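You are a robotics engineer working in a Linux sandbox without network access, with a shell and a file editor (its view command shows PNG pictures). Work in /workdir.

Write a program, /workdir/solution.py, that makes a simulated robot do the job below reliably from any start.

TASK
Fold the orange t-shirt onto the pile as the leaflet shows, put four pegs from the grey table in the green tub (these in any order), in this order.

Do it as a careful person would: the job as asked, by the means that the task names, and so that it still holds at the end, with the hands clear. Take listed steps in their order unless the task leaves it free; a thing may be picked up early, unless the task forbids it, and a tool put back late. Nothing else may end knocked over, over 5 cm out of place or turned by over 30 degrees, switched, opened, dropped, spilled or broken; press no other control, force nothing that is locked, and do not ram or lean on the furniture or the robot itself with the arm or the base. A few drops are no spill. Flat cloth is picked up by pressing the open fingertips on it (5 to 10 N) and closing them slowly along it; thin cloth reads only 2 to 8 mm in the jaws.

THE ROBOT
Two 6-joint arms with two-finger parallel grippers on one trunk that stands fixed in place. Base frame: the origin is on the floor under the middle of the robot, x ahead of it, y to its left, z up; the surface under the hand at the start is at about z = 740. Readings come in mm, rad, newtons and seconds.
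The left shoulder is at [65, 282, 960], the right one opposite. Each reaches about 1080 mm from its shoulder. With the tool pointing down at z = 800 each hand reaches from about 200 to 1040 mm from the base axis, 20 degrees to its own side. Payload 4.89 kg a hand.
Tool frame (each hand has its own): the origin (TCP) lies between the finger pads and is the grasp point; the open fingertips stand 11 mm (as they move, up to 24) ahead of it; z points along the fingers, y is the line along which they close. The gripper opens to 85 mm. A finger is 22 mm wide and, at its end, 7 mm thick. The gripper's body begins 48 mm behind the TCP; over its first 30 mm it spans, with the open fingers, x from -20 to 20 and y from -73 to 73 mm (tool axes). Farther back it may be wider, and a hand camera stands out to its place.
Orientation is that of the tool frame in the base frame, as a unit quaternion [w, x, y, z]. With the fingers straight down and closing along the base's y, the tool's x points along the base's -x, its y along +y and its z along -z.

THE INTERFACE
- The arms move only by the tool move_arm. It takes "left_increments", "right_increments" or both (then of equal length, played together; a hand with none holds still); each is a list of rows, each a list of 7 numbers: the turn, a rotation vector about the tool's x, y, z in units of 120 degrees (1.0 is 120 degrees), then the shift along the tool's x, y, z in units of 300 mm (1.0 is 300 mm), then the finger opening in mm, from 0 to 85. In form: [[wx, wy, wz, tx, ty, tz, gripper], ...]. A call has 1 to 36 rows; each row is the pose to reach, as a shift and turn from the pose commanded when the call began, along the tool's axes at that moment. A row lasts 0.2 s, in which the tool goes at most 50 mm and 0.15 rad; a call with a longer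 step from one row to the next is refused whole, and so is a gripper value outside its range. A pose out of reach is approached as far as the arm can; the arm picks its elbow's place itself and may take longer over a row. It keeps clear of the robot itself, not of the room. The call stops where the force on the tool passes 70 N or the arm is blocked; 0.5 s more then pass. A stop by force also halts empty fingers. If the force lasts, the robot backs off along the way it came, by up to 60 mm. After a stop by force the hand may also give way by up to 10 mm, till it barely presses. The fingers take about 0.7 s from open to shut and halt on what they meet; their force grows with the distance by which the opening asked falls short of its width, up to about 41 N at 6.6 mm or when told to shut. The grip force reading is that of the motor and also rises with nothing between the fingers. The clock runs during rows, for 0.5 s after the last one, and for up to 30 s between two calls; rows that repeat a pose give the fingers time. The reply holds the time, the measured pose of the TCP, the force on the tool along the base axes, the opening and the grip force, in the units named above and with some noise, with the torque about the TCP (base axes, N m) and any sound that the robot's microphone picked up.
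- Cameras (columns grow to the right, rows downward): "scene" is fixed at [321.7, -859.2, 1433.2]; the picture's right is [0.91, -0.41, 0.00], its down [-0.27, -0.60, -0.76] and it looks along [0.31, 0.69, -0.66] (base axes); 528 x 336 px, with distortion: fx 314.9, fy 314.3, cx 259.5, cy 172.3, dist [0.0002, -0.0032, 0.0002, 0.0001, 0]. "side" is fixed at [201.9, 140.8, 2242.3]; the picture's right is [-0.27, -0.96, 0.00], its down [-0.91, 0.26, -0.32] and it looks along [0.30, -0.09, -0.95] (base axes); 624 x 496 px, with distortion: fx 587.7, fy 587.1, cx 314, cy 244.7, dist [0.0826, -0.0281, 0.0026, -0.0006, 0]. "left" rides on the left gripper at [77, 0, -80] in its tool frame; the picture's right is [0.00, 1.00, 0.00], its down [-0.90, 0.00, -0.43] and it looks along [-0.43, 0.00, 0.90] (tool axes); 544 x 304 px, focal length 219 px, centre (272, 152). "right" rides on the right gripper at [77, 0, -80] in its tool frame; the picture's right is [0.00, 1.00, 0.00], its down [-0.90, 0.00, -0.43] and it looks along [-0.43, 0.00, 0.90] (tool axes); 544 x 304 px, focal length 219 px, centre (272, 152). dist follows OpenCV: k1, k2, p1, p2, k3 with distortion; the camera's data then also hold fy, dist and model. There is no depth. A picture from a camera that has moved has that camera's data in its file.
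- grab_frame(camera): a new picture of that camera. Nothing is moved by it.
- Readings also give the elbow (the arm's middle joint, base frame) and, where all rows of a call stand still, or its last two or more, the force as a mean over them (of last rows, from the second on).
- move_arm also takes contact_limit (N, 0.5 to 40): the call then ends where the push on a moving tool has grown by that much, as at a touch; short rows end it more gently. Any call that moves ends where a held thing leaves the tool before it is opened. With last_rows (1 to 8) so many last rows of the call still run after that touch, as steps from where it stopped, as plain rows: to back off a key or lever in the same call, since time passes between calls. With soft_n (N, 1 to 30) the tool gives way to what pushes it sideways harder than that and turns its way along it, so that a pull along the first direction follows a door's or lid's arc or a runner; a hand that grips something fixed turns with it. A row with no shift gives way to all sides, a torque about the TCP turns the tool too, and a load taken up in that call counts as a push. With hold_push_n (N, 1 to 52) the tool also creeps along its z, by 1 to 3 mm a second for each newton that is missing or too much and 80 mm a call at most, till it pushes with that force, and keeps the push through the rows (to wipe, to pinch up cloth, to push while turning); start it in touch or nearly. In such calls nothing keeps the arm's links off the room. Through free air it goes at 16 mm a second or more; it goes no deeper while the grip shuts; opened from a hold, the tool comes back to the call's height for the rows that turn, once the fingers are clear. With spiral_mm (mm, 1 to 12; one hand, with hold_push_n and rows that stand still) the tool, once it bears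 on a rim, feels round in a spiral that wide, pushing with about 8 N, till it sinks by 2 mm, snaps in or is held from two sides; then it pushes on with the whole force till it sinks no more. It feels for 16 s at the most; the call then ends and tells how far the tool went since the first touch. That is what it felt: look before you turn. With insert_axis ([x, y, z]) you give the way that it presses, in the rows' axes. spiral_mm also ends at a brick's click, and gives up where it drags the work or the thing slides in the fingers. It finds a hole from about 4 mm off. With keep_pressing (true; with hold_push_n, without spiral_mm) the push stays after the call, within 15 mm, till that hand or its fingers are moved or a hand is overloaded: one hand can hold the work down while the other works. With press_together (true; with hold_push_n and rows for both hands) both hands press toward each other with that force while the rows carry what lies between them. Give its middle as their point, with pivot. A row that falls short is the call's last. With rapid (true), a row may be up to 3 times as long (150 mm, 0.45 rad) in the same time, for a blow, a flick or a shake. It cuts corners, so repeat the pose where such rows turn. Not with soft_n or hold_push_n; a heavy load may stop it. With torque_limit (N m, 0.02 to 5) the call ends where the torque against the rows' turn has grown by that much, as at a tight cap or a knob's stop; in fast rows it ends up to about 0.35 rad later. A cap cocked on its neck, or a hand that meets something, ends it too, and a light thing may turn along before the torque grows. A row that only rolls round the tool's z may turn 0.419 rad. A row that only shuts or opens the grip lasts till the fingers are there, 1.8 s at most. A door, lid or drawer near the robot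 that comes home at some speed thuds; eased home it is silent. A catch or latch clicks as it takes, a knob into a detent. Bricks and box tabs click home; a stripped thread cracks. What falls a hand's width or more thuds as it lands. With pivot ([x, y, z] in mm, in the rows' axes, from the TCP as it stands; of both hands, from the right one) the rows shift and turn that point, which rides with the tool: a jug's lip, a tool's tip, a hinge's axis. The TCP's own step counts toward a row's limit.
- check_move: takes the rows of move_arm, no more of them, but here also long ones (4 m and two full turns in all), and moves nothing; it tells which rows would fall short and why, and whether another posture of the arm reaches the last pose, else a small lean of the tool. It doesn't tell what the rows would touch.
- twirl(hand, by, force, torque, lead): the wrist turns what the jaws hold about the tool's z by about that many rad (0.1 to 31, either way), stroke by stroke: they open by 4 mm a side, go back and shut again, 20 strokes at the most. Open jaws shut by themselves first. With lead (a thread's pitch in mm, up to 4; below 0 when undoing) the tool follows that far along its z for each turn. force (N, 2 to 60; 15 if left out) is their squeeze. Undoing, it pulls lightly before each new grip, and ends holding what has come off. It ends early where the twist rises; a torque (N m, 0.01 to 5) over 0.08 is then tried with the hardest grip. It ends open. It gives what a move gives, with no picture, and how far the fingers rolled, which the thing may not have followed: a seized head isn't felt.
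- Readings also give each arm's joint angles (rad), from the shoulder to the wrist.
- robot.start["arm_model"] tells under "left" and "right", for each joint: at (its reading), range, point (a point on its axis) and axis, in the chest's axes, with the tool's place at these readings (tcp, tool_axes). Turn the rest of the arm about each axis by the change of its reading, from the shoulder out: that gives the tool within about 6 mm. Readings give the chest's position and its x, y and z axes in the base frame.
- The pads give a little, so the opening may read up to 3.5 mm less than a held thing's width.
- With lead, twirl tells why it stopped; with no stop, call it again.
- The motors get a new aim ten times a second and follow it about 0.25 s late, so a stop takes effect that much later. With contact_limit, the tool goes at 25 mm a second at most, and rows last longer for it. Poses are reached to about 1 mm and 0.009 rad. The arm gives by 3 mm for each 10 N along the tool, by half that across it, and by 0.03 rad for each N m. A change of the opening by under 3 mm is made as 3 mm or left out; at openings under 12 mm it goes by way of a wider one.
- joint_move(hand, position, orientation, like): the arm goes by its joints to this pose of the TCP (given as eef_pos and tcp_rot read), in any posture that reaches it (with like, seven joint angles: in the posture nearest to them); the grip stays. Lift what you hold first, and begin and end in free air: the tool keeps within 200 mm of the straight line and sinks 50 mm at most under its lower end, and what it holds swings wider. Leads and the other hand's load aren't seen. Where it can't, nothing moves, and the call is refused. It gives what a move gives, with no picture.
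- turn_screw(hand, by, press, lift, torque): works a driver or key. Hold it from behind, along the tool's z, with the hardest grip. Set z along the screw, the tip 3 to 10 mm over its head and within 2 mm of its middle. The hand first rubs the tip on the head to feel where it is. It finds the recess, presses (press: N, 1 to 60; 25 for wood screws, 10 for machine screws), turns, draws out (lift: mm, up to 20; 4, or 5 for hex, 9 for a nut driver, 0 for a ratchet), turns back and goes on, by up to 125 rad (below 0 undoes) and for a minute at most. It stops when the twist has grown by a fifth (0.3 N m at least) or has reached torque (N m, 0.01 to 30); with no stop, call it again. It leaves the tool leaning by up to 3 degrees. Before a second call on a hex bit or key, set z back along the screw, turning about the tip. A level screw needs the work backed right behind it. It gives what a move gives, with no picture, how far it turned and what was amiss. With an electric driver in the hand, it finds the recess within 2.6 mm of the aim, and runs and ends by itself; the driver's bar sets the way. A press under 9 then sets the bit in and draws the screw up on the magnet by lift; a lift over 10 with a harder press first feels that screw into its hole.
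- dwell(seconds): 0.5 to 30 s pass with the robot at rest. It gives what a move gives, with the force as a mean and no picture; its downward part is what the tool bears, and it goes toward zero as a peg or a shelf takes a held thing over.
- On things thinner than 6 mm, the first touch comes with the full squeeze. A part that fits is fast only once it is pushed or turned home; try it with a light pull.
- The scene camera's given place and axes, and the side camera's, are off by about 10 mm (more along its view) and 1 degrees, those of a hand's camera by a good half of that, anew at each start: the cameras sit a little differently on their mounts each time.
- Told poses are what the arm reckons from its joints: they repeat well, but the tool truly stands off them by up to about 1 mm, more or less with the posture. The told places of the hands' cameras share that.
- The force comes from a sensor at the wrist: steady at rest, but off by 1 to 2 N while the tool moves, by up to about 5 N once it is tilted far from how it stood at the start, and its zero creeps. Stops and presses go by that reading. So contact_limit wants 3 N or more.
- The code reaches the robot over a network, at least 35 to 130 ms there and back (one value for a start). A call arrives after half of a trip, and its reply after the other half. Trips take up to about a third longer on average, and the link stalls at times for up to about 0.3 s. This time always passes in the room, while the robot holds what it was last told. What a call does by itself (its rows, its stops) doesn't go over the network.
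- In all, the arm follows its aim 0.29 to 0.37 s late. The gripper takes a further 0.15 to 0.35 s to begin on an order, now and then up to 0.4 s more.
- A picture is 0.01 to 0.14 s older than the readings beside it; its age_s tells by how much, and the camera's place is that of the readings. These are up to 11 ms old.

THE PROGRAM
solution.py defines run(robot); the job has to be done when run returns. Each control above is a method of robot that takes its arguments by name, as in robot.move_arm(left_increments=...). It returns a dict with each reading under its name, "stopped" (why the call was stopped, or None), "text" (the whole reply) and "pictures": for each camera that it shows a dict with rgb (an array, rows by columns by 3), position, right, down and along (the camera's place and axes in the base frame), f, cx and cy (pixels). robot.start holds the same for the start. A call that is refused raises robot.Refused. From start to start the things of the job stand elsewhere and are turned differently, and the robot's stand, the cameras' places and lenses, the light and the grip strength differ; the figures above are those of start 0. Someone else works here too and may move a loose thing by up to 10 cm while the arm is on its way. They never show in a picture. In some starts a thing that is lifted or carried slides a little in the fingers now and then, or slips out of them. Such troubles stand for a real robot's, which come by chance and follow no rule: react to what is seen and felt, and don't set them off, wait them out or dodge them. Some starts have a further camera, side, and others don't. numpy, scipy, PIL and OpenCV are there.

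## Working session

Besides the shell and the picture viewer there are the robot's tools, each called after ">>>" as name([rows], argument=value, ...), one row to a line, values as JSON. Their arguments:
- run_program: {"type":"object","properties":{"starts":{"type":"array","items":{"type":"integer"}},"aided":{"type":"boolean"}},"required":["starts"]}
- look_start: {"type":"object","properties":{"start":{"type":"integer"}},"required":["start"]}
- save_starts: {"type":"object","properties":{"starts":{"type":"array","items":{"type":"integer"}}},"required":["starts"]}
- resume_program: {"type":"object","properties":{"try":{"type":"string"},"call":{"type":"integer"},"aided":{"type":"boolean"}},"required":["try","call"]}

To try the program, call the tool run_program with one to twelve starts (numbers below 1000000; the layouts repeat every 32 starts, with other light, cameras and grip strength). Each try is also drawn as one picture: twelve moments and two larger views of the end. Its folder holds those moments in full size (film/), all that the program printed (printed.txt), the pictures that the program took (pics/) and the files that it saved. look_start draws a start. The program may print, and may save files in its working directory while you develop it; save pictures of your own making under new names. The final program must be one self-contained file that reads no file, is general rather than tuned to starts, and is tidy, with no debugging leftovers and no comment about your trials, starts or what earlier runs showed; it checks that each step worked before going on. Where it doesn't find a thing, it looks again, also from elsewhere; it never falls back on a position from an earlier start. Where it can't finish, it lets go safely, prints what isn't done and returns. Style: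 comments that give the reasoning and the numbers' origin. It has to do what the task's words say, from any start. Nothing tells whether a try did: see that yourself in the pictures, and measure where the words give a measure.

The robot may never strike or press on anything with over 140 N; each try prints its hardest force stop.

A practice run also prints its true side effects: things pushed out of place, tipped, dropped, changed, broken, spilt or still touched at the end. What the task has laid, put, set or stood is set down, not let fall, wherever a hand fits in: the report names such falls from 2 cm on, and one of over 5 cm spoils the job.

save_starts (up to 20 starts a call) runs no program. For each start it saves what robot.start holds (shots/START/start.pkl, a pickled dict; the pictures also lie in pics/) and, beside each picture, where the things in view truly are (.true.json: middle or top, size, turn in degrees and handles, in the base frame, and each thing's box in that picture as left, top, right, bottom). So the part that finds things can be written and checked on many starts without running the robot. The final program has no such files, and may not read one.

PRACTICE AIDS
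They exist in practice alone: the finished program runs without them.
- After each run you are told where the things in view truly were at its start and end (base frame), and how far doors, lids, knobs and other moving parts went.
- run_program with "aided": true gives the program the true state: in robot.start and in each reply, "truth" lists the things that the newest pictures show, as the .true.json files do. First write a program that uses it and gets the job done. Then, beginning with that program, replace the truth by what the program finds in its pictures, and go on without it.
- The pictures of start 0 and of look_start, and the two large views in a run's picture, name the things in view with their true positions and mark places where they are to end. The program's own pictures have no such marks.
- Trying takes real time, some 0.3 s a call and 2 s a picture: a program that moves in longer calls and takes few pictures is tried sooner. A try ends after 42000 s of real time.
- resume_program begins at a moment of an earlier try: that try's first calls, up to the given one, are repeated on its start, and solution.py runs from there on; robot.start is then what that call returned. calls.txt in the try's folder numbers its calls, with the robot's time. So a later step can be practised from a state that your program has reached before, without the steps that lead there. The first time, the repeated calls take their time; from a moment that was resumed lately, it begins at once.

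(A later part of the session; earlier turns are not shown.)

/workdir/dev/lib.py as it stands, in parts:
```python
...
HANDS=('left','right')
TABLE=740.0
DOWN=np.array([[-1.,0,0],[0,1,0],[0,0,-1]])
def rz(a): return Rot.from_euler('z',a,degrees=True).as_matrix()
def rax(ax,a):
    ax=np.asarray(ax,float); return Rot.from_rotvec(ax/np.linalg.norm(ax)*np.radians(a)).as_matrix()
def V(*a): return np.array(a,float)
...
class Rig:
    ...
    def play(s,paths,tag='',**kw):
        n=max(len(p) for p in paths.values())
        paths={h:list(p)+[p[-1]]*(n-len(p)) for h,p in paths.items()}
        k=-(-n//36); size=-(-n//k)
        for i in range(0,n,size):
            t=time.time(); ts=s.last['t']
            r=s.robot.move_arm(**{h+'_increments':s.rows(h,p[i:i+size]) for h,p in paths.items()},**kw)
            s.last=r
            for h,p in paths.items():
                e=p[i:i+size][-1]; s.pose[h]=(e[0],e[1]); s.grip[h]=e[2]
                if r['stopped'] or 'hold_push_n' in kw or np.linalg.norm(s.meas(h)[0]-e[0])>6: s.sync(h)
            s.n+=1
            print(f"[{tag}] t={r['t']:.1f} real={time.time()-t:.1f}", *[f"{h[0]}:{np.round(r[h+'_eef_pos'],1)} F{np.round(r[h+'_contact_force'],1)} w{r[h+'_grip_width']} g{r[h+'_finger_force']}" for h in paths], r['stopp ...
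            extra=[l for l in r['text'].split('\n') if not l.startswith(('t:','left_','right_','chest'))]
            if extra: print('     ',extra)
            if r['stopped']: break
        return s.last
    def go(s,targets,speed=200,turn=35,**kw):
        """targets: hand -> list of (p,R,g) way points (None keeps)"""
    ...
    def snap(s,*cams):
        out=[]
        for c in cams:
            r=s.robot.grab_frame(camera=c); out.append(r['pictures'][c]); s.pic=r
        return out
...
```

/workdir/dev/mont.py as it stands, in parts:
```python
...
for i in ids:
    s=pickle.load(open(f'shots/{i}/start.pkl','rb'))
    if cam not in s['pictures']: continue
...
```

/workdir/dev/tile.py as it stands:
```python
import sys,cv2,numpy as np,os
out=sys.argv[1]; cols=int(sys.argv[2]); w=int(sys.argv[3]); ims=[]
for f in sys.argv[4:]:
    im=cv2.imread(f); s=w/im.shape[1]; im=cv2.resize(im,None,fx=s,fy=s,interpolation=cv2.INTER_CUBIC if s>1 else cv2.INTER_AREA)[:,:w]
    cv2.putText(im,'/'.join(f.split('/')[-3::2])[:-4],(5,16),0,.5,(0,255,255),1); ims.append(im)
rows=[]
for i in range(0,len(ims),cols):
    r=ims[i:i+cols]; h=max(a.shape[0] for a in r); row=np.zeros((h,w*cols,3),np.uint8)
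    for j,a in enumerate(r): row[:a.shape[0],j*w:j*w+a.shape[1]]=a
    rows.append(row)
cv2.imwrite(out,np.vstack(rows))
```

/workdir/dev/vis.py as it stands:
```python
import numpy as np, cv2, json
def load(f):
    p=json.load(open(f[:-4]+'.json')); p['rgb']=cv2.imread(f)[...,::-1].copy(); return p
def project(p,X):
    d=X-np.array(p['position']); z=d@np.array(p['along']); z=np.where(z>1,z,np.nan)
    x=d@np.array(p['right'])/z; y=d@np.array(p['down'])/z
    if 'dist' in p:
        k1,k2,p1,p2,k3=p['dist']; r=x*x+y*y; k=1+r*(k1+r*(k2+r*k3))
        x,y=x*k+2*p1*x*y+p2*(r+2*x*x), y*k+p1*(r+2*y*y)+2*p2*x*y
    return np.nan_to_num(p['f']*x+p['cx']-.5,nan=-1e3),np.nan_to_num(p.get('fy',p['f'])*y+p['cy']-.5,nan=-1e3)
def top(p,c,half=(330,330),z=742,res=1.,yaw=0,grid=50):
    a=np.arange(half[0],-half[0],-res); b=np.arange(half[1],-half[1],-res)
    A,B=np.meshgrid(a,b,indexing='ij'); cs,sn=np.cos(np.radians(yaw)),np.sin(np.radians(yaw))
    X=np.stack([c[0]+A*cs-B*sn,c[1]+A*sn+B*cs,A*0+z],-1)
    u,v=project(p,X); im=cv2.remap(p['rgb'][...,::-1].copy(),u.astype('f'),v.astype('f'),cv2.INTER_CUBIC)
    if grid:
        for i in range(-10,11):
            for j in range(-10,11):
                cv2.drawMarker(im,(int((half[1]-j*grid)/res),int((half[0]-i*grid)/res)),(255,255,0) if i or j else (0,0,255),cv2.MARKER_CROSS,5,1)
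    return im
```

View /tmp/a.png

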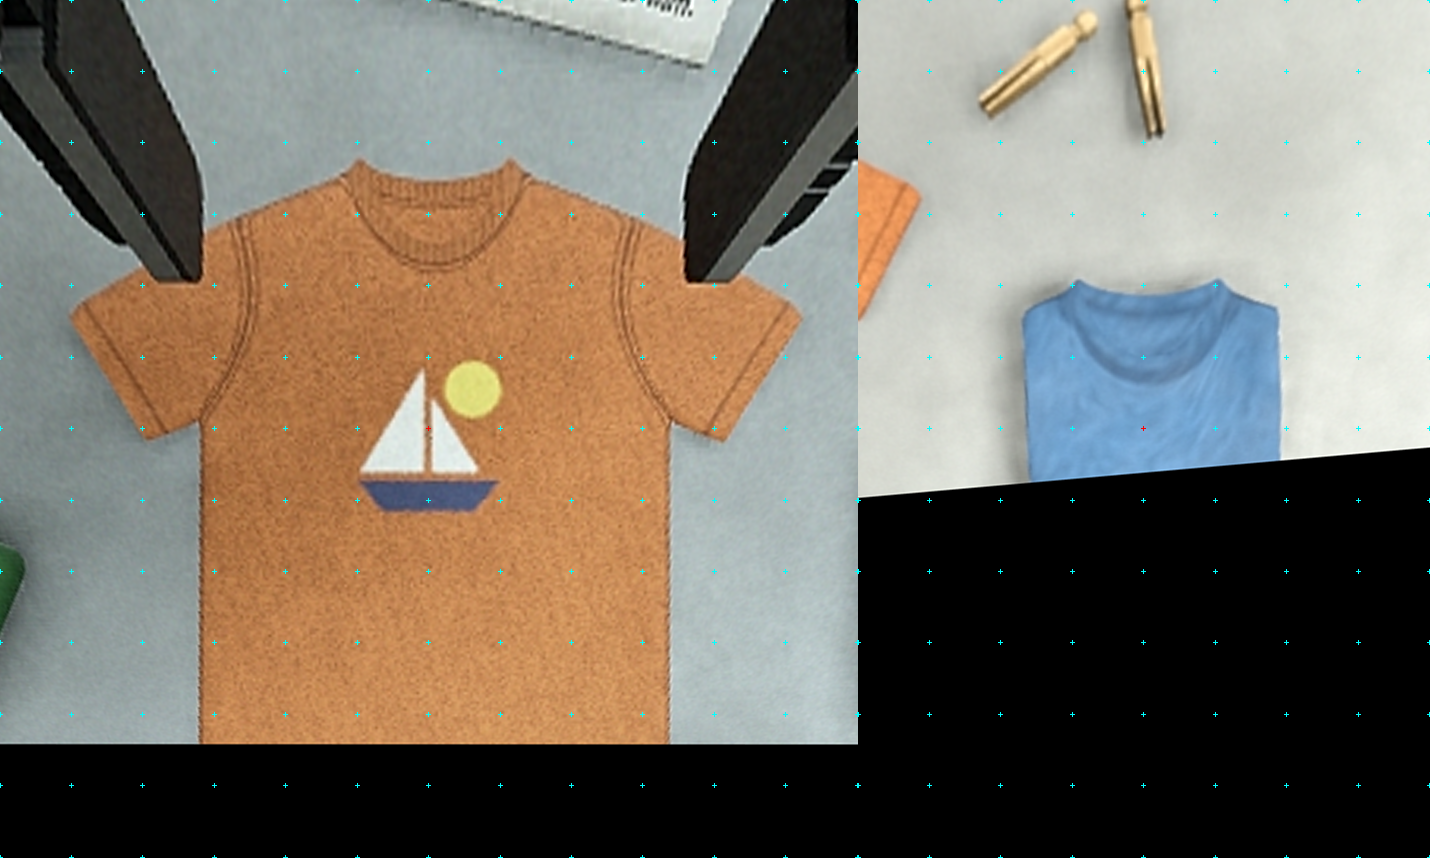

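```bash
cd /workdir; python3 - <<'E'
s=open('dev/lib.py').read()
s=s.replace("if not l.startswith(('t:','left_','right_','chest'))]","if not l.startswith(('t:','left_','right_','chest','left joints','right joints'))]")
s+='''
class Frame:
    def __init__(s,o,yaw):
        s.o=V(o[0],o[1],TABLE); s.yaw=yaw; s.M=rz(yaw); s.u=s.M[:,0]; s.v=s.M[:,1]
    def P(s,a,b,z): return s.o+s.M@V(a,b,z)
    def R(s,yaw=0,lean=None):
        """lean: (du,dv) degrees by which the hand's back leans toward +u,+v"""
        R=rz(yaw)@DOWN
        if lean is not None and np.hypot(*lean)>0: R=rax([-lean[1],lean[0],0],np.hypot(*lean))@R
        return s.M@R
def look_pose(F,a,b,h,yaw=0):
    R=F.R(yaw)@rax([0,1,0],-12)
    return F.P(a,b,h)-R@V(77,0,-80),R,85
def truth_of(r,name):
    return [x for x in r['truth'] if x['name']==name]
def true_frame(r):
    c=np.array(truth_of(r,'orange t-shirt')[0]['own_corners']); hem=(c[0]+c[1])/2; top=(c[2]+c[3])/2
    return Frame(hem,np.degrees(np.arctan2(*(top-hem)[1::-1])))
def pinch(g,spots,w=30,force=7,z=27,rows=5,hover=70):
    """spots: hand -> (p on table, R)"""
    up=lambda p,h:V(p[0],p[1],TABLE+h)
    g.go({h:[(up(p,hover),R,w),(up(p,z+8),R,w),(up(p,z),R,w)] for h,(p,R) in spots.items()},speed=230,turn=40,tag='approach')
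    return g.go({h:[(None,None,w)]*3+[(None,None,x) for x in np.linspace(w,0,rows+1)[1:]] for h in spots},hold_push_n=force,tag='pinch')
'''
open('dev/lib.py','w').write(s)
E
cat > dev/e2.py <<'E'
def run(robot):
    g=Rig(robot); F=true_frame(robot.start); P=F.P
    c=truth_of(robot.start,'orange t-shirt')[0]['centre']
    mode={(644,5):'A',(671,-30):'B',(604,-5):'C',(621,20):'D'}[(int(c[0]),int(c[1]))]
    print(mode,time.time())
    RL,RR=F.R(-90),F.R(90)
    def both(a,b,z,gr=None): return {'left':(P(a,b,z),None,gr),'right':(P(a,-b,z),None,gr)}
    def seq(*L): return {h:[x[h] for x in L] for h in HANDS}
    if mode in 'AD':
        a,b=(376,150) if mode=='A' else (345,205)
        pinch(g,{'left':(P(a,b,0),RL),'right':(P(a,-b,0),RR)},z=25)
        g.snap('left','right')
        g.go(seq(both(a+10,b,150),both(430,b,a+25)),speed=240,tag='lift'); g.snap('side','scene','left')
        g.go(seq(both(250,b,220)),speed=240,tag='lay'); g.snap('side','scene')
        g.go(seq(both(445-a,b,30)),speed=240,tag='lay'); g.snap('side','scene','left')
        g.go(seq(both(445-a,b,30,40),both(445-a,b,30,40),both(445-a,b,32,40),both(430-a,b,70,40)),tag='release')
    elif mode=='B':
        a,b=24,140
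        pinch(g,{'left':(P(a,b,0),RL),'right':(P(a,-b,0),RR)},z=25)
        g.snap('left','right')
        g.go(seq(both(a,b,150),both(0,b,450)),speed=240,tag='lift'); g.snap('side','scene','left')
        g.go(seq(both(200,b,250)),speed=240,tag='lay'); g.snap('side','scene')
        g.go(seq(both(425,b,30)),speed=240,tag='lay'); g.snap('side','scene','left')
        g.go(seq(both(425,b,30,40),both(425,b,30,40),both(425,b,32,40),both(440,b,70,40)),tag='release')
    else:
        R=F.R(0)
        def two(b,z,gr=None,k=1): return {'left':(P(322,b+70*k,z+70*np.sqrt(1-k*k)),None,gr),'right':(P(22,b,z),None,gr)}
        g.go({'left':(P(322,212,200),R,30),'right':(P(22,0,200),R,30)},speed=240,turn=40)
        pinch(g,{'left':(P(322,212,0),R),'right':(P(22,142,0),R)},z=25)
        g.snap('left','right')
        g.go(seq(two(160,100,k=.7),two(200,250,k=.2),two(240,420,k=0)),speed=240,tag='lift'); g.snap('side','scene','left')
        g.go(seq(two(50,230,k=-.3)),speed=240,tag='lay'); g.snap('side','scene')
        g.go(seq(two(-70,90,k=-.8),two(-142,30,k=-1)),speed=240,tag='lay'); g.snap('side','scene','left')
        g.go(seq(two(-142,30,40,-1),two(-142,30,40,-1),two(-142,32,40,-1),two(-157,70,40,-1)),tag='release')
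    g.snap('left','right','side')
    g.go({'left':look_pose(F,230,110,380,-90 if mode!='C' else 0),'right':look_pose(F,230,-110,380,90) if mode!='C' else (P(20,-300,300),None,85)},speed=240,turn=40,tag='look')
    g.snap('left','right','side','scene')
    print(truth_of(g.pic,'orange t-shirt'),time.time())
E
cat dev/lib.py dev/e2.py > solution.py
```

```text
(no output)
```

>>> run_program(starts=[3,4,8,12], aided=true)

```text
start 3: the program ran to its end; ended at 26 s after 24 calls; force stops 0; side effects: none; picture: runs/004_start3/film.png
truly, at the start (base frame, mm): orange t-shirt middle [644.0, 5.0, 742.0], its own corners (two of the hem, then the upper outer ends) [[404.0, 159.0, 742.0], [422.0, -173.0, 742.0], [772.0, -241.0, 743.0], [745.0, 263.0, 743.0]], the middle of its top edge [847.0, 16.0, 742.0], 100% lying open; peg middle [852.0, -422.0, 748.0], turned -173.0 degrees; green tub top [529.0, 382.0, 743.0], turned -109.0 degrees; peg middle [719.0, 437.0, 748.0], turned -140.0 degrees; peg middle [856.0, -342.0, 748.0], turned 127.0 degrees; peg middle [954.0, 420.0, 748.0], turned 95.0 degrees; green tub middle [529.0, 382.0, 767.0], turned -109.0 degrees; folded t-shirt middle [578.0, -411.0, 771.0], turned -92.0 degrees; folded t-shirt middle [576.0, -422.0, 750.0], turned -95.0 degrees
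truly, at the end (base frame, mm): orange t-shirt middle [614.0, 7.0, 746.0], its own corners (two of the hem, then the upper outer ends) [[796.0, 185.0, 742.0], [747.0, -121.0, 742.0], [532.0, -235.0, 743.0], [514.0, 206.0, 741.0]], the middle of its top edge [536.0, 0.0, 746.0], 81% lying open; peg middle [852.0, -422.0, 748.0], turned -173.0 degrees; green tub top [529.0, 382.0, 743.0], turned -109.0 degrees; peg middle [719.0, 437.0, 748.0], turned -140.0 degrees; peg middle [856.0, -342.0, 748.0], turned 127.0 degrees; peg middle [954.0, 420.0, 748.0], turned 95.0 degrees
A 1798452866.749958
[approach] t=3.6 real=21.7 l:[780.7 162.4 765.8] F[0.1 0.6 1.6] w30.0 g0.5 r:[ 796.6 -136.7  765.7] F[-0.2  0.1  3.5] w30.3 g0.1 
[pinch] t=12.5 real=272.7 l:[780.7 162.2 766. ] F[-0.9  0.3  7.9] w3.0 g37.6 r:[ 796.1 -136.5  766.2] F[0.9 1.  5.8] w3.7 g9.4 
[lift] t=15.5 real=60.9 l:[ 833.2  164.2 1136.5] F[ 0.6 -0.8 -1. ] w3.0 g37.8 r:[ 844.4 -135.6 1099.2] F[0.6 0.9 0. ] w3.7 g9.8 
      ['right hand out of reach, approached as far as the arm can: row 9 (row 9: joint 3 at its end (1 is at the shoulder); short by 39.0 mm and 0.0 rad)']
[lay] t=18.0 real=50.5 l:[655.  156.  956.8] F[ 0.5 -0.7 -0.7] w3.0 g37.5 r:[ 670.  -143.6  959.9] F[0.4 0.7 0.1] w3.7 g9.6 
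[lay] t=20.1 real=47.3 l:[474.6 146.7 768.1] F[ 1.8 -0.6  3.6] w3.0 g37.5 r:[ 490.3 -152.1  770.5] F[1.  0.6 1.4] w3.7 g9.6 
[release] t=23.5 real=63.1 l:[459.2 145.7 806.6] F[ 0.3 -0.3 -0.6] w40.0 g0.0 r:[ 474.5 -153.3  808.9] F[-0.2  0.8 -0.1] w40.3 g0.2 
[look] t=25.8 real=4.2 l:[ 644.4   30.6 1056.5] F[-1.6 32.7 -1.5] w84.7 g0.0 r:[ 647.   -21.9 1060.2] F[  2.9 -33.    0.4] w84.7 g0.1 
[{'name': 'orange t-shirt', 'centre': [614.0, 7.0, 746.0], 'corners': [[786.0, -144.0, 751.0], [796.0, 185.0, 742.0], [473.0, 201.0, 753.0], [512.0, -220.0, 749.0]], 'top_z': 782.0, 'own_corners': [[796.0, 185.0, 742.0], [747.0, -121.0, 742.0], [532.0, -235.0, 743.0], [514.0, 206.0, 741.0]], 'lies_open': 0.81, 'neck': [536.0, 0.0, 746.0]}] 1798453427.7660632

start 4: the program ran to its end; ended at 23 s after 24 calls; force stops 0; side effects: none; picture: runs/004_start4/film.png
truly, at the start (base frame, mm): orange t-shirt middle [671.0, -30.0, 742.0], its own corners (two of the hem, then the upper outer ends) [[431.0, 124.0, 742.0], [449.0, -208.0, 742.0], [799.0, -276.0, 743.0], [773.0, 228.0, 743.0]], the middle of its top edge [874.0, -19.0, 742.0], 100% lying open; peg middle [885.0, -288.0, 748.0], turned -62.0 degrees; green tub top [593.0, 442.0, 743.0], turned 66.0 degrees; peg middle [712.0, -629.0, 748.0], turned 13.0 degrees; peg middle [1024.0, 353.0, 748.0], turned 60.0 degrees; peg middle [882.0, 514.0, 748.0], turned -68.0 degrees; green tub middle [593.0, 442.0, 767.0], turned 66.0 degrees; folded t-shirt middle [638.0, -449.0, 771.0], turned -88.0 degrees
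truly, at the end (base frame, mm): orange t-shirt middle [672.0, -32.0, 744.0], its own corners (two of the hem, then the upper outer ends) [[838.0, 142.0, 754.0], [856.0, -178.0, 758.0], [605.0, -257.0, 741.0], [542.0, 201.0, 742.0]], the middle of its top edge [473.0, -48.0, 742.0], 93% lying open; peg middle [885.0, -288.0, 748.0], turned -62.0 degrees; green tub top [593.0, 442.0, 743.0], turned 66.0 degrees; peg middle [712.0, -629.0, 748.0], turned 13.0 degrees; peg middle [1024.0, 353.0, 748.0], turned 60.0 degrees; peg middle [882.0, 514.0, 748.0], turned -68.0 degrees; leaflet middle [1033.0, 20.0, 873.0], turned -86.0 degrees
B 1798452866.2015648
[approach] t=3.6 real=20.4 l:[457.1  99.1 765.8] F[-2.  -0.5  4.6] w30.0 g0.8 r:[ 471.4 -180.8  766.2] F[-1.5 -0.4  5.3] w30.5 g0.4 
[pinch] t=7.7 real=114.2 l:[457.1  98.9 766.3] F[-2.6 -0.4  7.6] w3.6 g34.6 r:[ 471.4 -180.8  766.7] F[-0.3  1.4  6.2] w3.6 g34.5 
[lift] t=10.8 real=123.4 l:[ 431.9   97.2 1187.2] F[-1.3 -0.5 -0.4] w3.6 g35.0 r:[ 446.3 -180.1 1187.4] F[ 0.   0.2 -0.6] w3.6 g34.3 
[lay] t=13.2 real=81.9 l:[632.1 108.3 987.4] F[-1.6 -0.6 -0.3] w3.6 g34.4 r:[ 647.1 -170.4  987.6] F[-0.5  0.  -0.1] w3.6 g35.1 
[lay] t=15.5 real=104.2 l:[857.3 120.5 768.8] F[-1.9 -0.5  6.6] w3.6 g35.3 r:[ 871.7 -160.3  769.6] F[-2.3 -0.2  8.7] w3.6 g34.4 
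[release] t=19.2 real=78.1 l:[871.4 121.5 807.7] F[-0.8  0.3 -1.3] w39.6 g0.1 r:[ 886.2 -158.9  807.6] F[ 0.   0.2 -0.5] w39.6 g0.0 
[look] t=22.0 real=6.1 l:[ 670.1   -2.5 1057.6] F[-2.4 34.4  0.3] w85.2 g0.1 r:[ 672.5  -56.6 1056.8] F[  1.1 -34.2   0.1] w85.2 g0.1 
[{'name': 'orange t-shirt', 'centre': [672.0, -32.0, 744.0], 'corners': [[877.0, -184.0, 751.0], [859.0, 144.0, 750.0], [542.0, 201.0, 742.0], [535.0, -199.0, 742.0]], 'top_z': 767.0, 'own_corners': [[838.0, 142.0, 754.0], [856.0, -178.0, 758.0], [605.0, -257.0, 741.0], [542.0, 201.0, 742.0]], 'lies_open': 0.93, 'neck': [473.0, -48.0, 742.0]}] 1798453469.5381134

start 8: the program ran to its end; ended at 24 s after 25 calls; force stops 0; side effects: none; picture: runs/004_start8/film.png
truly, at the start (base frame, mm): orange t-shirt middle [604.0, -5.0, 742.0], its own corners (two of the hem, then the upper outer ends) [[364.0, 150.0, 742.0], [381.0, -183.0, 742.0], [731.0, -251.0, 743.0], [706.0, 253.0, 743.0]], the middle of its top edge [807.0, 5.0, 742.0], 100% lying open; peg middle [932.0, -349.0, 748.0], turned -156.0 degrees; green tub top [497.0, 339.0, 743.0], turned -161.0 degrees; peg middle [1030.0, 251.0, 748.0], turned -153.0 degrees; peg middle [833.0, -508.0, 748.0], turned -121.0 degrees; peg middle [806.0, 350.0, 748.0], turned -86.0 degrees; green tub middle [497.0, 339.0, 767.0], turned -161.0 degrees; folded t-shirt middle [536.0, -444.0, 771.0], turned -98.0 degrees; folded t-shirt middle [533.0, -458.0, 750.0], turned -101.0 degrees
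truly, at the end (base frame, mm): orange t-shirt middle [596.0, -22.0, 744.0], its own corners (two of the hem, then the upper outer ends) [[379.0, -155.0, 757.0], [359.0, 124.0, 742.0], [673.0, 194.0, 741.0], [724.0, -180.0, 756.0]], the middle of its top edge [782.0, -12.0, 748.0], 94% lying open; peg middle [932.0, -349.0, 748.0], turned -156.0 degrees; green tub top [497.0, 339.0, 743.0], turned -161.0 degrees; peg middle [1030.0, 251.0, 748.0], turned -153.0 degrees; peg middle [833.0, -508.0, 748.0], turned -121.0 degrees; peg middle [806.0, 350.0, 748.0], turned -86.0 degrees; folded t-shirt middle [536.0, -444.0, 771.0], turned -98.0 degrees; folded t-shirt middle [533.0, -458.0, 750.0], turned -101.0 degrees; green tub middle [497.0, 339.0, 767.0], turned -161.0 degrees; leaflet middle [1039.0, -25.0, 873.0], turned -97.0 degrees
C 1798452863.2230506
[] t=2.1 real=6.0 l:[683.7 212.1 940.2] F[0.6 0.5 0. ] w29.5 g0.0 r:[394.2 -15.6 939.4] F[0.5 0.1 0. ] w30.0 g0.0 
[approach] t=4.3 real=16.5 l:[683.8 211.7 765.4] F[-0.1  0.   2.8] w29.5 g0.6 r:[387.4 126.6 765.9] F[0.6 0.6 4.6] w30.0 g0.1 
[pinch] t=7.8 real=110.9 l:[684.  211.5 765.6] F[-0.5  0.5  6.6] w2.9 g26.0 r:[387.7 127.  766.4] F[-0.4 -1.   6.1] w3.1 g25.7 
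[lift] t=11.0 real=101.1 l:[ 682.9  238.8 1227.3] F[ 0.3  0.1 -0.6] w2.4 g25.4 r:[ 383.   223.5 1157.7] F[-0.1  0.2 -0.3] w3.1 g25.8 
[lay] t=14.1 real=96.8 l:[ 693.3   29.1 1034. ] F[ 0.4  0.3 -0.3] w2.4 g26.3 r:[392.   33.7 967.7] F[ 0.2 -0.2  0.2] w3.1 g26.3 
[lay] t=16.6 real=88.0 l:[ 704.3 -211.5  767.4] F[-0.3  1.8  5.2] w2.4 g25.5 r:[ 401.  -157.9  768.5] F[1.2 0.4 2. ] w3.1 g25.5 
[release] t=20.9 real=72.7 l:[ 705.6 -226.9  806.3] F[0.5 0.  0. ] w40.3 g0.0 r:[ 401.6 -172.6  807.3] F[ 0.2  0.5 -0.2] w40.1 g0.0 
[look] t=23.7 real=6.0 l:[ 689.3  109.  1054.7] F[ 1.  -0.2 -0.2] w84.7 g0.0 r:[ 406.6 -315.4 1037. ] F[-1.1 -0.3 -0.2] w85.2 g0.1 
[{'name': 'orange t-shirt', 'centre': [596.0, -22.0, 744.0], 'corners': [[745.0, -211.0, 745.0], [715.0, 184.0, 746.0], [359.0, 124.0, 742.0], [380.0, -171.0, 742.0]], 'top_z': 762.0, 'own_corners': [[379.0, -155.0, 757.0], [359.0, 124.0, 742.0], [673.0, 194.0, 741.0], [724.0, -180.0, 756.0]], 'lies_open': 0.94, 'neck': [782.0, -12.0, 748.0]}] 1798453408.693629

start 12: the program ran to its end; ended at 25 s after 24 calls; force stops 0; side effects: none; picture: runs/004_start12/film.png
truly, at the start (base frame, mm): orange t-shirt middle [621.0, 20.0, 742.0], its own corners (two of the hem, then the upper outer ends) [[381.0, 174.0, 742.0], [399.0, -158.0, 742.0], [749.0, -226.0, 743.0], [723.0, 278.0, 743.0]], the middle of its top edge [824.0, 31.0, 742.0], 100% lying open; peg middle [867.0, -420.0, 748.0], turned 16.0 degrees; green tub top [806.0, 389.0, 743.0], turned 145.0 degrees; peg middle [781.0, -269.0, 748.0], turned 174.0 degrees; peg middle [925.0, 100.0, 748.0], turned -99.0 degrees; peg middle [588.0, 579.0, 748.0], turned -131.0 degrees; folded t-shirt middle [553.0, -353.0, 771.0], turned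 -87.0 degrees; green tub middle [806.0, 389.0, 767.0], turned 145.0 degrees; folded t-shirt middle [555.0, -359.0, 750.0], turned -89.0 degrees
truly, at the end (base frame, mm): orange t-shirt middle [602.0, 20.0, 745.0], its own corners (two of the hem, then the upper outer ends) [[785.0, 192.0, 742.0], [795.0, -130.0, 741.0], [507.0, -232.0, 758.0], [487.0, 261.0, 756.0]], the middle of its top edge [570.0, 17.0, 746.0], 79% lying open; peg middle [867.0, -420.0, 748.0], turned 16.0 degrees; green tub top [806.0, 389.0, 743.0], turned 145.0 degrees; peg middle [781.0, -269.0, 748.0], turned 174.0 degrees; peg middle [925.0, 100.0, 748.0], turned -99.0 degrees; peg middle [588.0, 579.0, 748.0], turned -131.0 degrees
D 1798452865.0209448
[approach] t=3.6 real=22.2 l:[723.9 230.8 766.3] F[-0.1 -0.1  2.2] w29.7 g0.3 r:[ 745.5 -178.8  765.6] F[-1.   0.1  2.7] w30.0 g0.1 
[pinch] t=11.7 real=272.1 l:[724.4 230.4 766.5] F[-1.1 -0.1  7. ] w5.6 g3.4 r:[ 745.8 -178.3  765.9] F[-0.7 -0.5  6.6] w3.1 g33.9 
[lift] t=14.3 real=50.6 l:[ 806.6  234.7 1107.3] F[ 0.  -0.7 -0.6] w3.1 g33.8 r:[ 830.3 -174.3 1106.4] F[-0.2  0.1 -0.9] w3.1 g34.1 
[lay] t=16.5 real=34.9 l:[626.9 226.3 957.3] F[ 0.  -0.9  0.5] w3.1 g33.8 r:[ 650.1 -184.5  956.6] F[0.2 0.1 0.3] w3.1 g33.4 
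[lay] t=18.7 real=51.3 l:[478.9 219.7 768.2] F[ 1.3 -0.9  3.8] w3.1 g33.4 r:[ 500.4 -193.   768.3] F[1.1 0.5 2.2] w3.1 g33.9 
[release] t=21.4 real=60.5 l:[463.1 218.5 806.3] F[ 0.1  0.1 -0.5] w40.3 g0.1 r:[ 485.3 -193.6  807.3] F[ 0.  -0.1 -0.3] w40.0 g0.0 
[look] t=24.1 real=5.5 l:[ 617.9   46.7 1058. ] F[-1.2 31.5  2. ] w84.8 g0.0 r:[ 622.9   -7.4 1056.9] F[ -0.4 -31.9  -1.9] w85.1 g0.1 
[{'name': 'orange t-shirt', 'centre': [602.0, 20.0, 745.0], 'corners': [[801.0, -133.0, 749.0], [793.0, 186.0, 746.0], [484.0, 269.0, 748.0], [510.0, -238.0, 743.0]], 'top_z': 767.0, 'own_corners': [[785.0, 192.0, 742.0], [795.0, -130.0, 741.0], [507.0, -232.0, 758.0], [487.0, 261.0, 756.0]], 'lies_open': 0.79, 'neck': [570.0, 17.0, 746.0]}] 1798453413.6173153
```

```bash
cd /workdir; L=""; for s in 3 4 8 12; do P=runs/004_start$s/pics; f=($(ls $P/*.png)); n=${#f[@]}; L="$L ${f[$((n-4))]} ${f[$((n-3))]} ${f[$((n-2))]}"; done; python3 dev/tile.py /tmp/a.png 3 620 $L; ls runs/004_start4/pics/*.png | xargs -n1 basename | tr '\n' ' '
```

```text
000_left.png 000_right.png 000_scene.png 000_side.png 004_left.png 005_right.png 007_side.png 008_scene.png 009_left.png 011_side.png 012_scene.png 014_side.png 015_scene.png 016_left.png 018_left.png 019_right.png 020_side.png 023_left.png 024_right.png 025_side.png 026_scene.png 
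```

View /tmp/a.png

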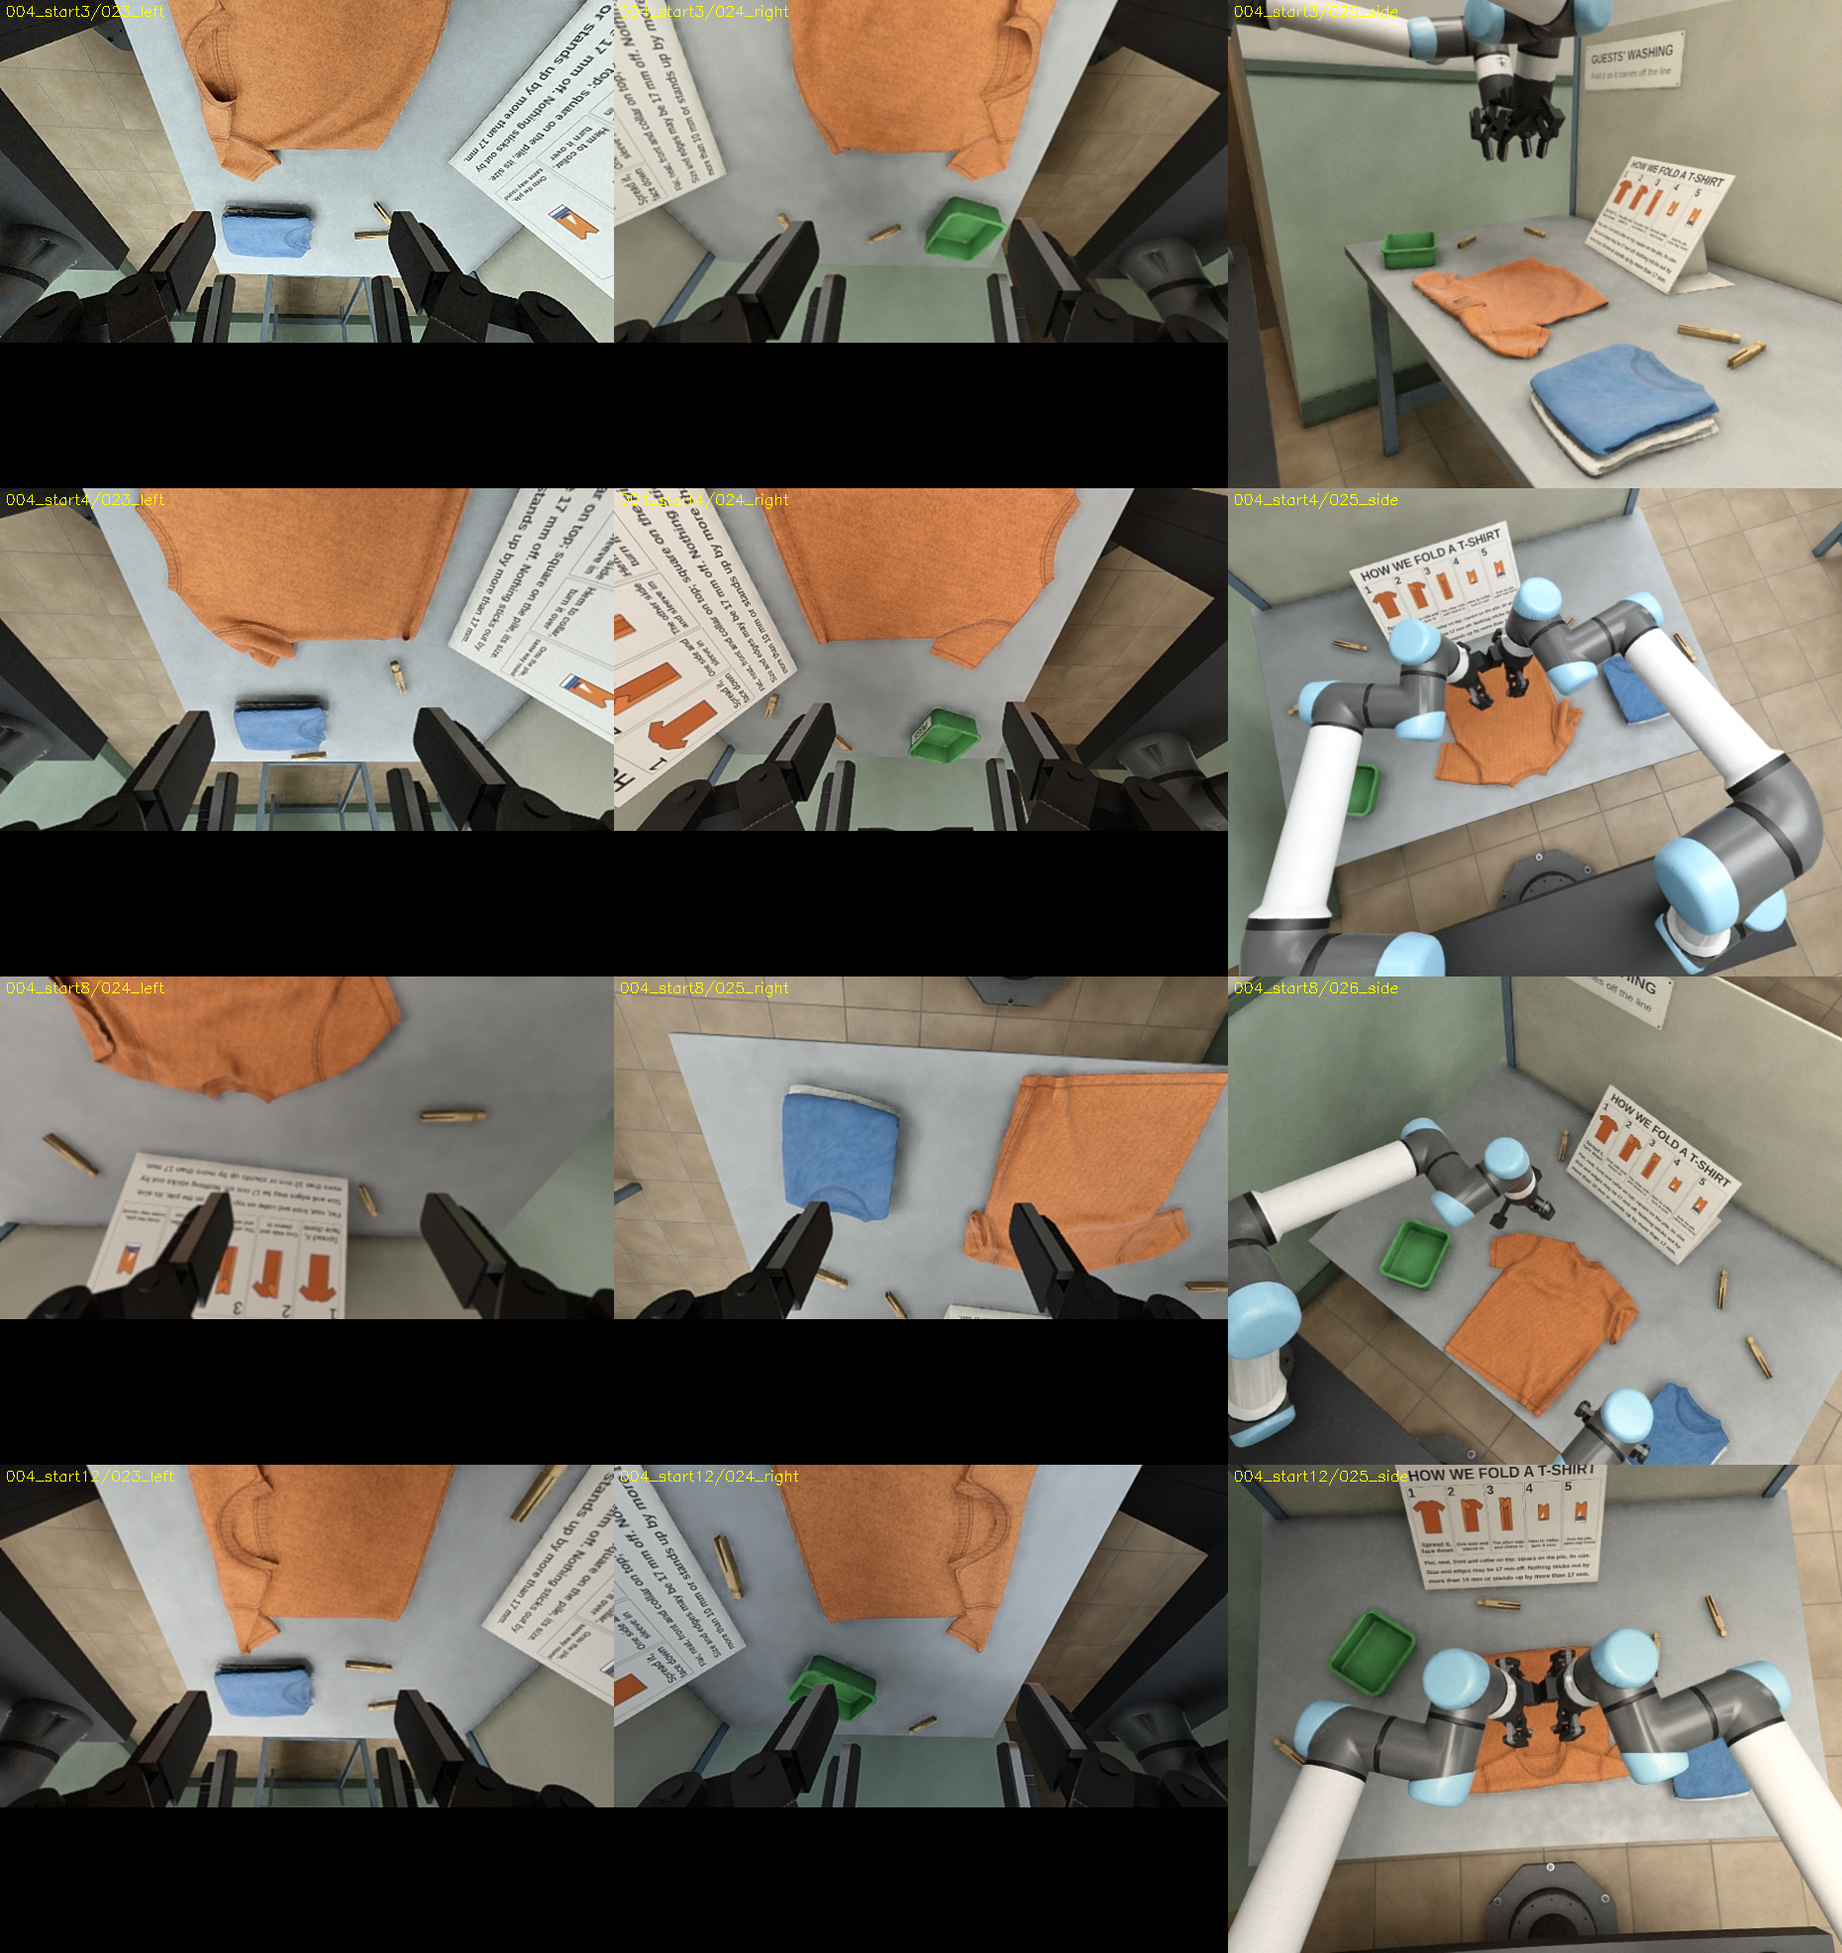

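```bash
cd /workdir; P=runs/004_start4/pics; python3 dev/tile.py /tmp/a.png 3 620 $P/004_left.png $P/016_left.png $P/018_left.png $P/008_scene.png $P/012_scene.png $P/026_scene.png; python3 - <<'E'
import sys; sys.path.insert(0,'dev')
from vis import *
a=top(load('runs/004_start4/pics/023_left.png'),(670,-30),(270,300),res=.7)
b=top(load('runs/004_start4/pics/024_right.png'),(670,-30),(270,300),res=.7)
cv2.imwrite('/tmp/b.png',np.hstack([b,a]))
E
```

```text
(no output)
```

View /tmp/a.png

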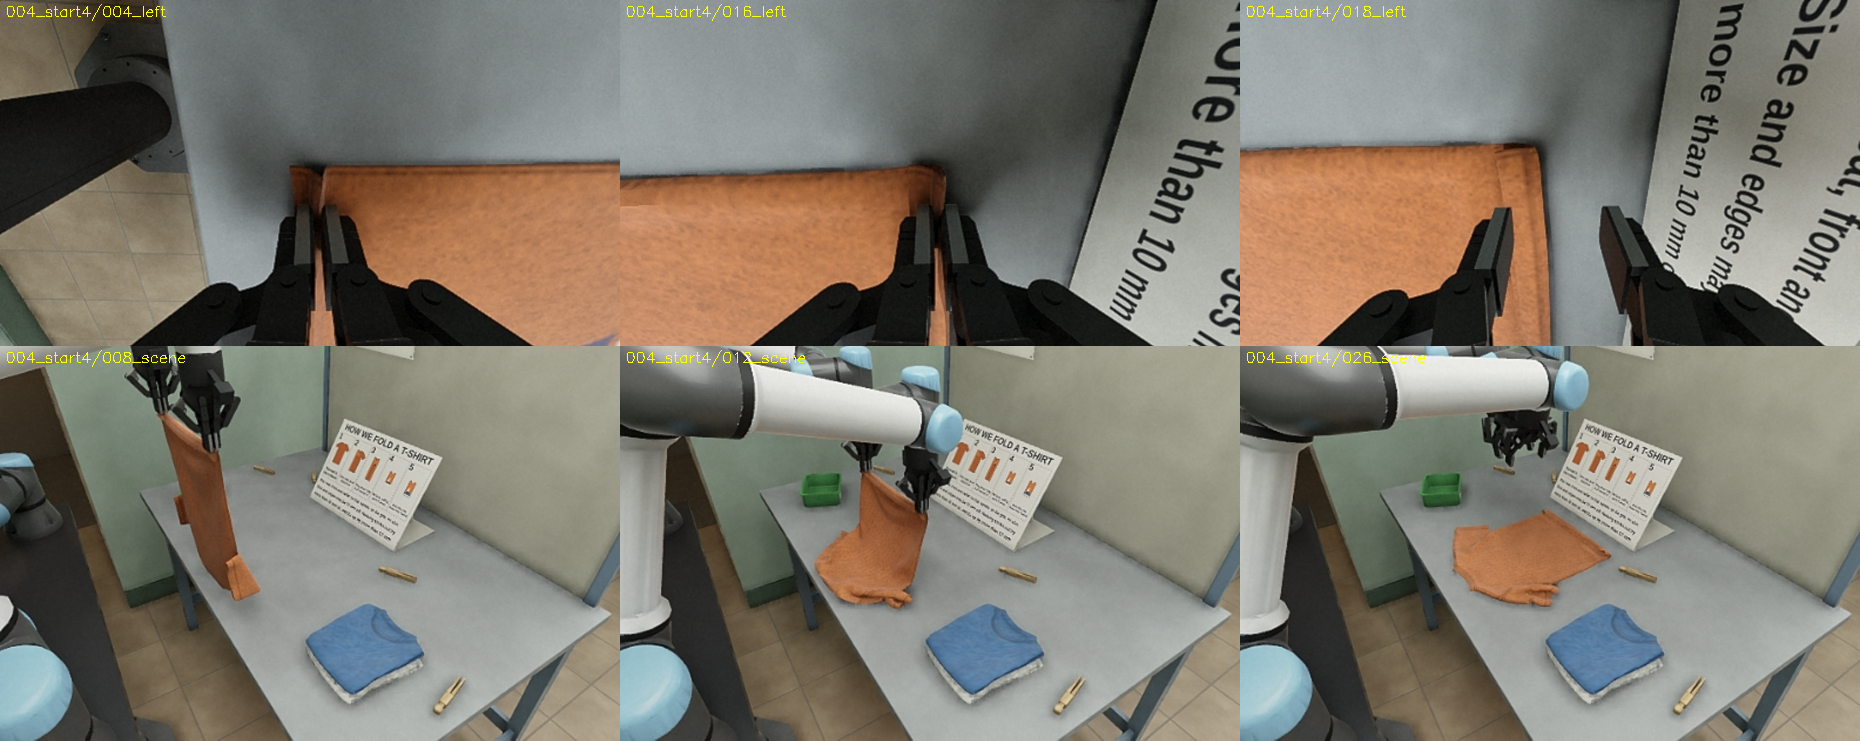

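View /tmp/b.png

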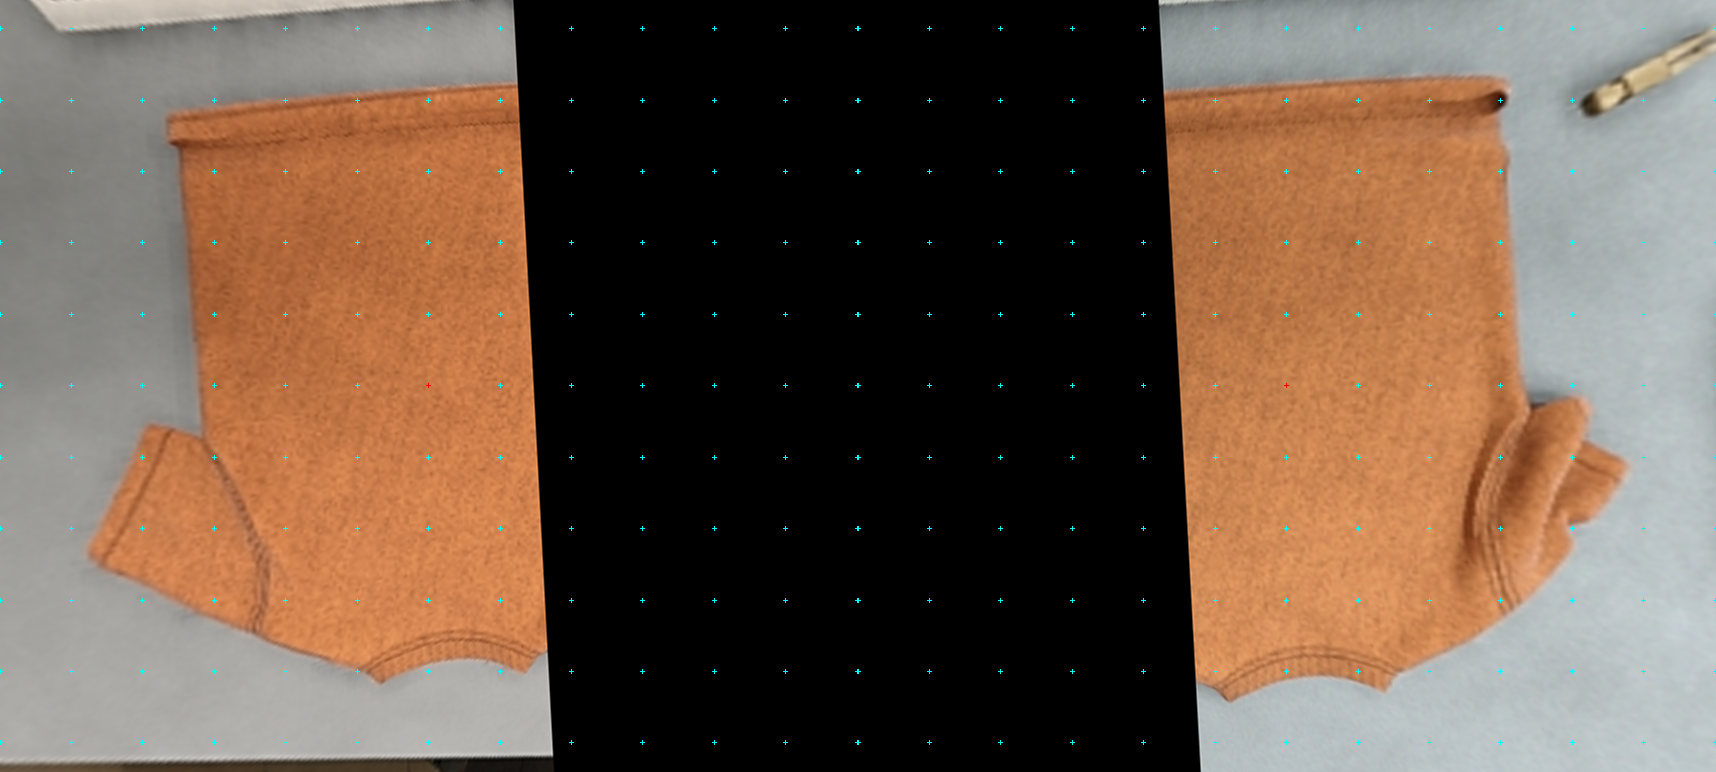

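```bash
cd /workdir; python3 - <<'E'
import pickle
s=open('dev/lib.py').read()
s=s.replace("rax([0,1,0],-12)","rax([0,1,0],12)")
keys={tuple(pickle.load(open(f'shots/{i}/start.pkl','rb'))['left_eef_pos']):i for i in range(32)}
s+=f"KEYS={keys}\n"
open('dev/lib.py','w').write(s)
E
cat > dev/e3.py <<'E'
VAR={1:(200,30,24,4,20,0,3),2:(330,20,17,4,20,0,2),3:(200,24,5,4,20,0,2),6:(330,30,9,4,20,0,2),8:(200,24,5,'v',30,0,2),13:(330,24,5,None,30,0,1),
17:(0,20,17,2,16,0,1),19:(200,30,9,2,16,0,1),25:(330,30,24,2,16,0,2),20:(200,20,17,3,20,18,2),29:(330,20,3,3,16,0,2),22:(100,24,5,3,40,0,2)}
def run(robot):
    g=Rig(robot); F=true_frame(robot.start); P=F.P
    k=KEYS[tuple(robot.start['left_eef_pos'])]; over,w,a,wipe,op,tilt,rows=VAR[k]; print(k,VAR[k])
    yl=0 if wipe=='v' else -90
    if wipe=='v': tilt=18; wipe=4
    b=140
    def both(a,b,z,gr=None,t=0): return {'left':(P(a,b,z),F.R(yl,(t,0)),gr),'right':(P(a,-b,z),F.R(-yl,(t,0)),gr)}
    def seq(*L): return {h:[x[h] for x in L] for h in HANDS}
    pinch(g,{'left':(P(a,b,0),F.R(yl)),'right':(P(a,-b,0),F.R(-yl))},z=25,w=w,rows=rows)
    g.snap('left','right')
    H=465
    if over==0: L=[both(a,b,150),both(-20,b,H)]
    else: L=[both(over*.5,b,over*.55+20),both(over,b,max(330,over+40)),both(over,b,H),both(-20,b,H)]
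    g.go(seq(*L),speed=240,tag='lift'); g.snap('side','scene')
    e=420-a
    g.go(seq(both(200,b,230),both(e,b,24.5+(wipe or 4)+tilt*.1,t=tilt)),speed=240,tag='lay'); g.snap('left')
    z=24.5+(wipe or 4)+tilt*.1
    if wipe: g.go(seq(both(e,b,z,op,tilt),both(e+15,b,z,op,tilt),both(e+30,b,z,op,tilt),both(e+45,b,z,op,tilt),both(e+45,b,70,op,tilt)),tag='release')
    else: g.go(seq(both(e,b,z,op),both(e+10,b,70,op)),tag='release')
    g.snap('left','right')
    g.go({'left':look_pose(F,130,0,480),'right':(P(300,-350,300),None,85)},speed=240,turn=40,tag='look')
    g.snap('left')
    t=truth_of(g.pic,'orange t-shirt')[0]; print(t['top_z'],t['lies_open'])
E
cat dev/lib.py dev/e3.py | sed 's/^            print(f"\[{tag}\]/            if tag in ("pinch","lift","look") or r["stopped"]: print(f"[{tag}]/' > solution.py
```

```text
(no output)
```

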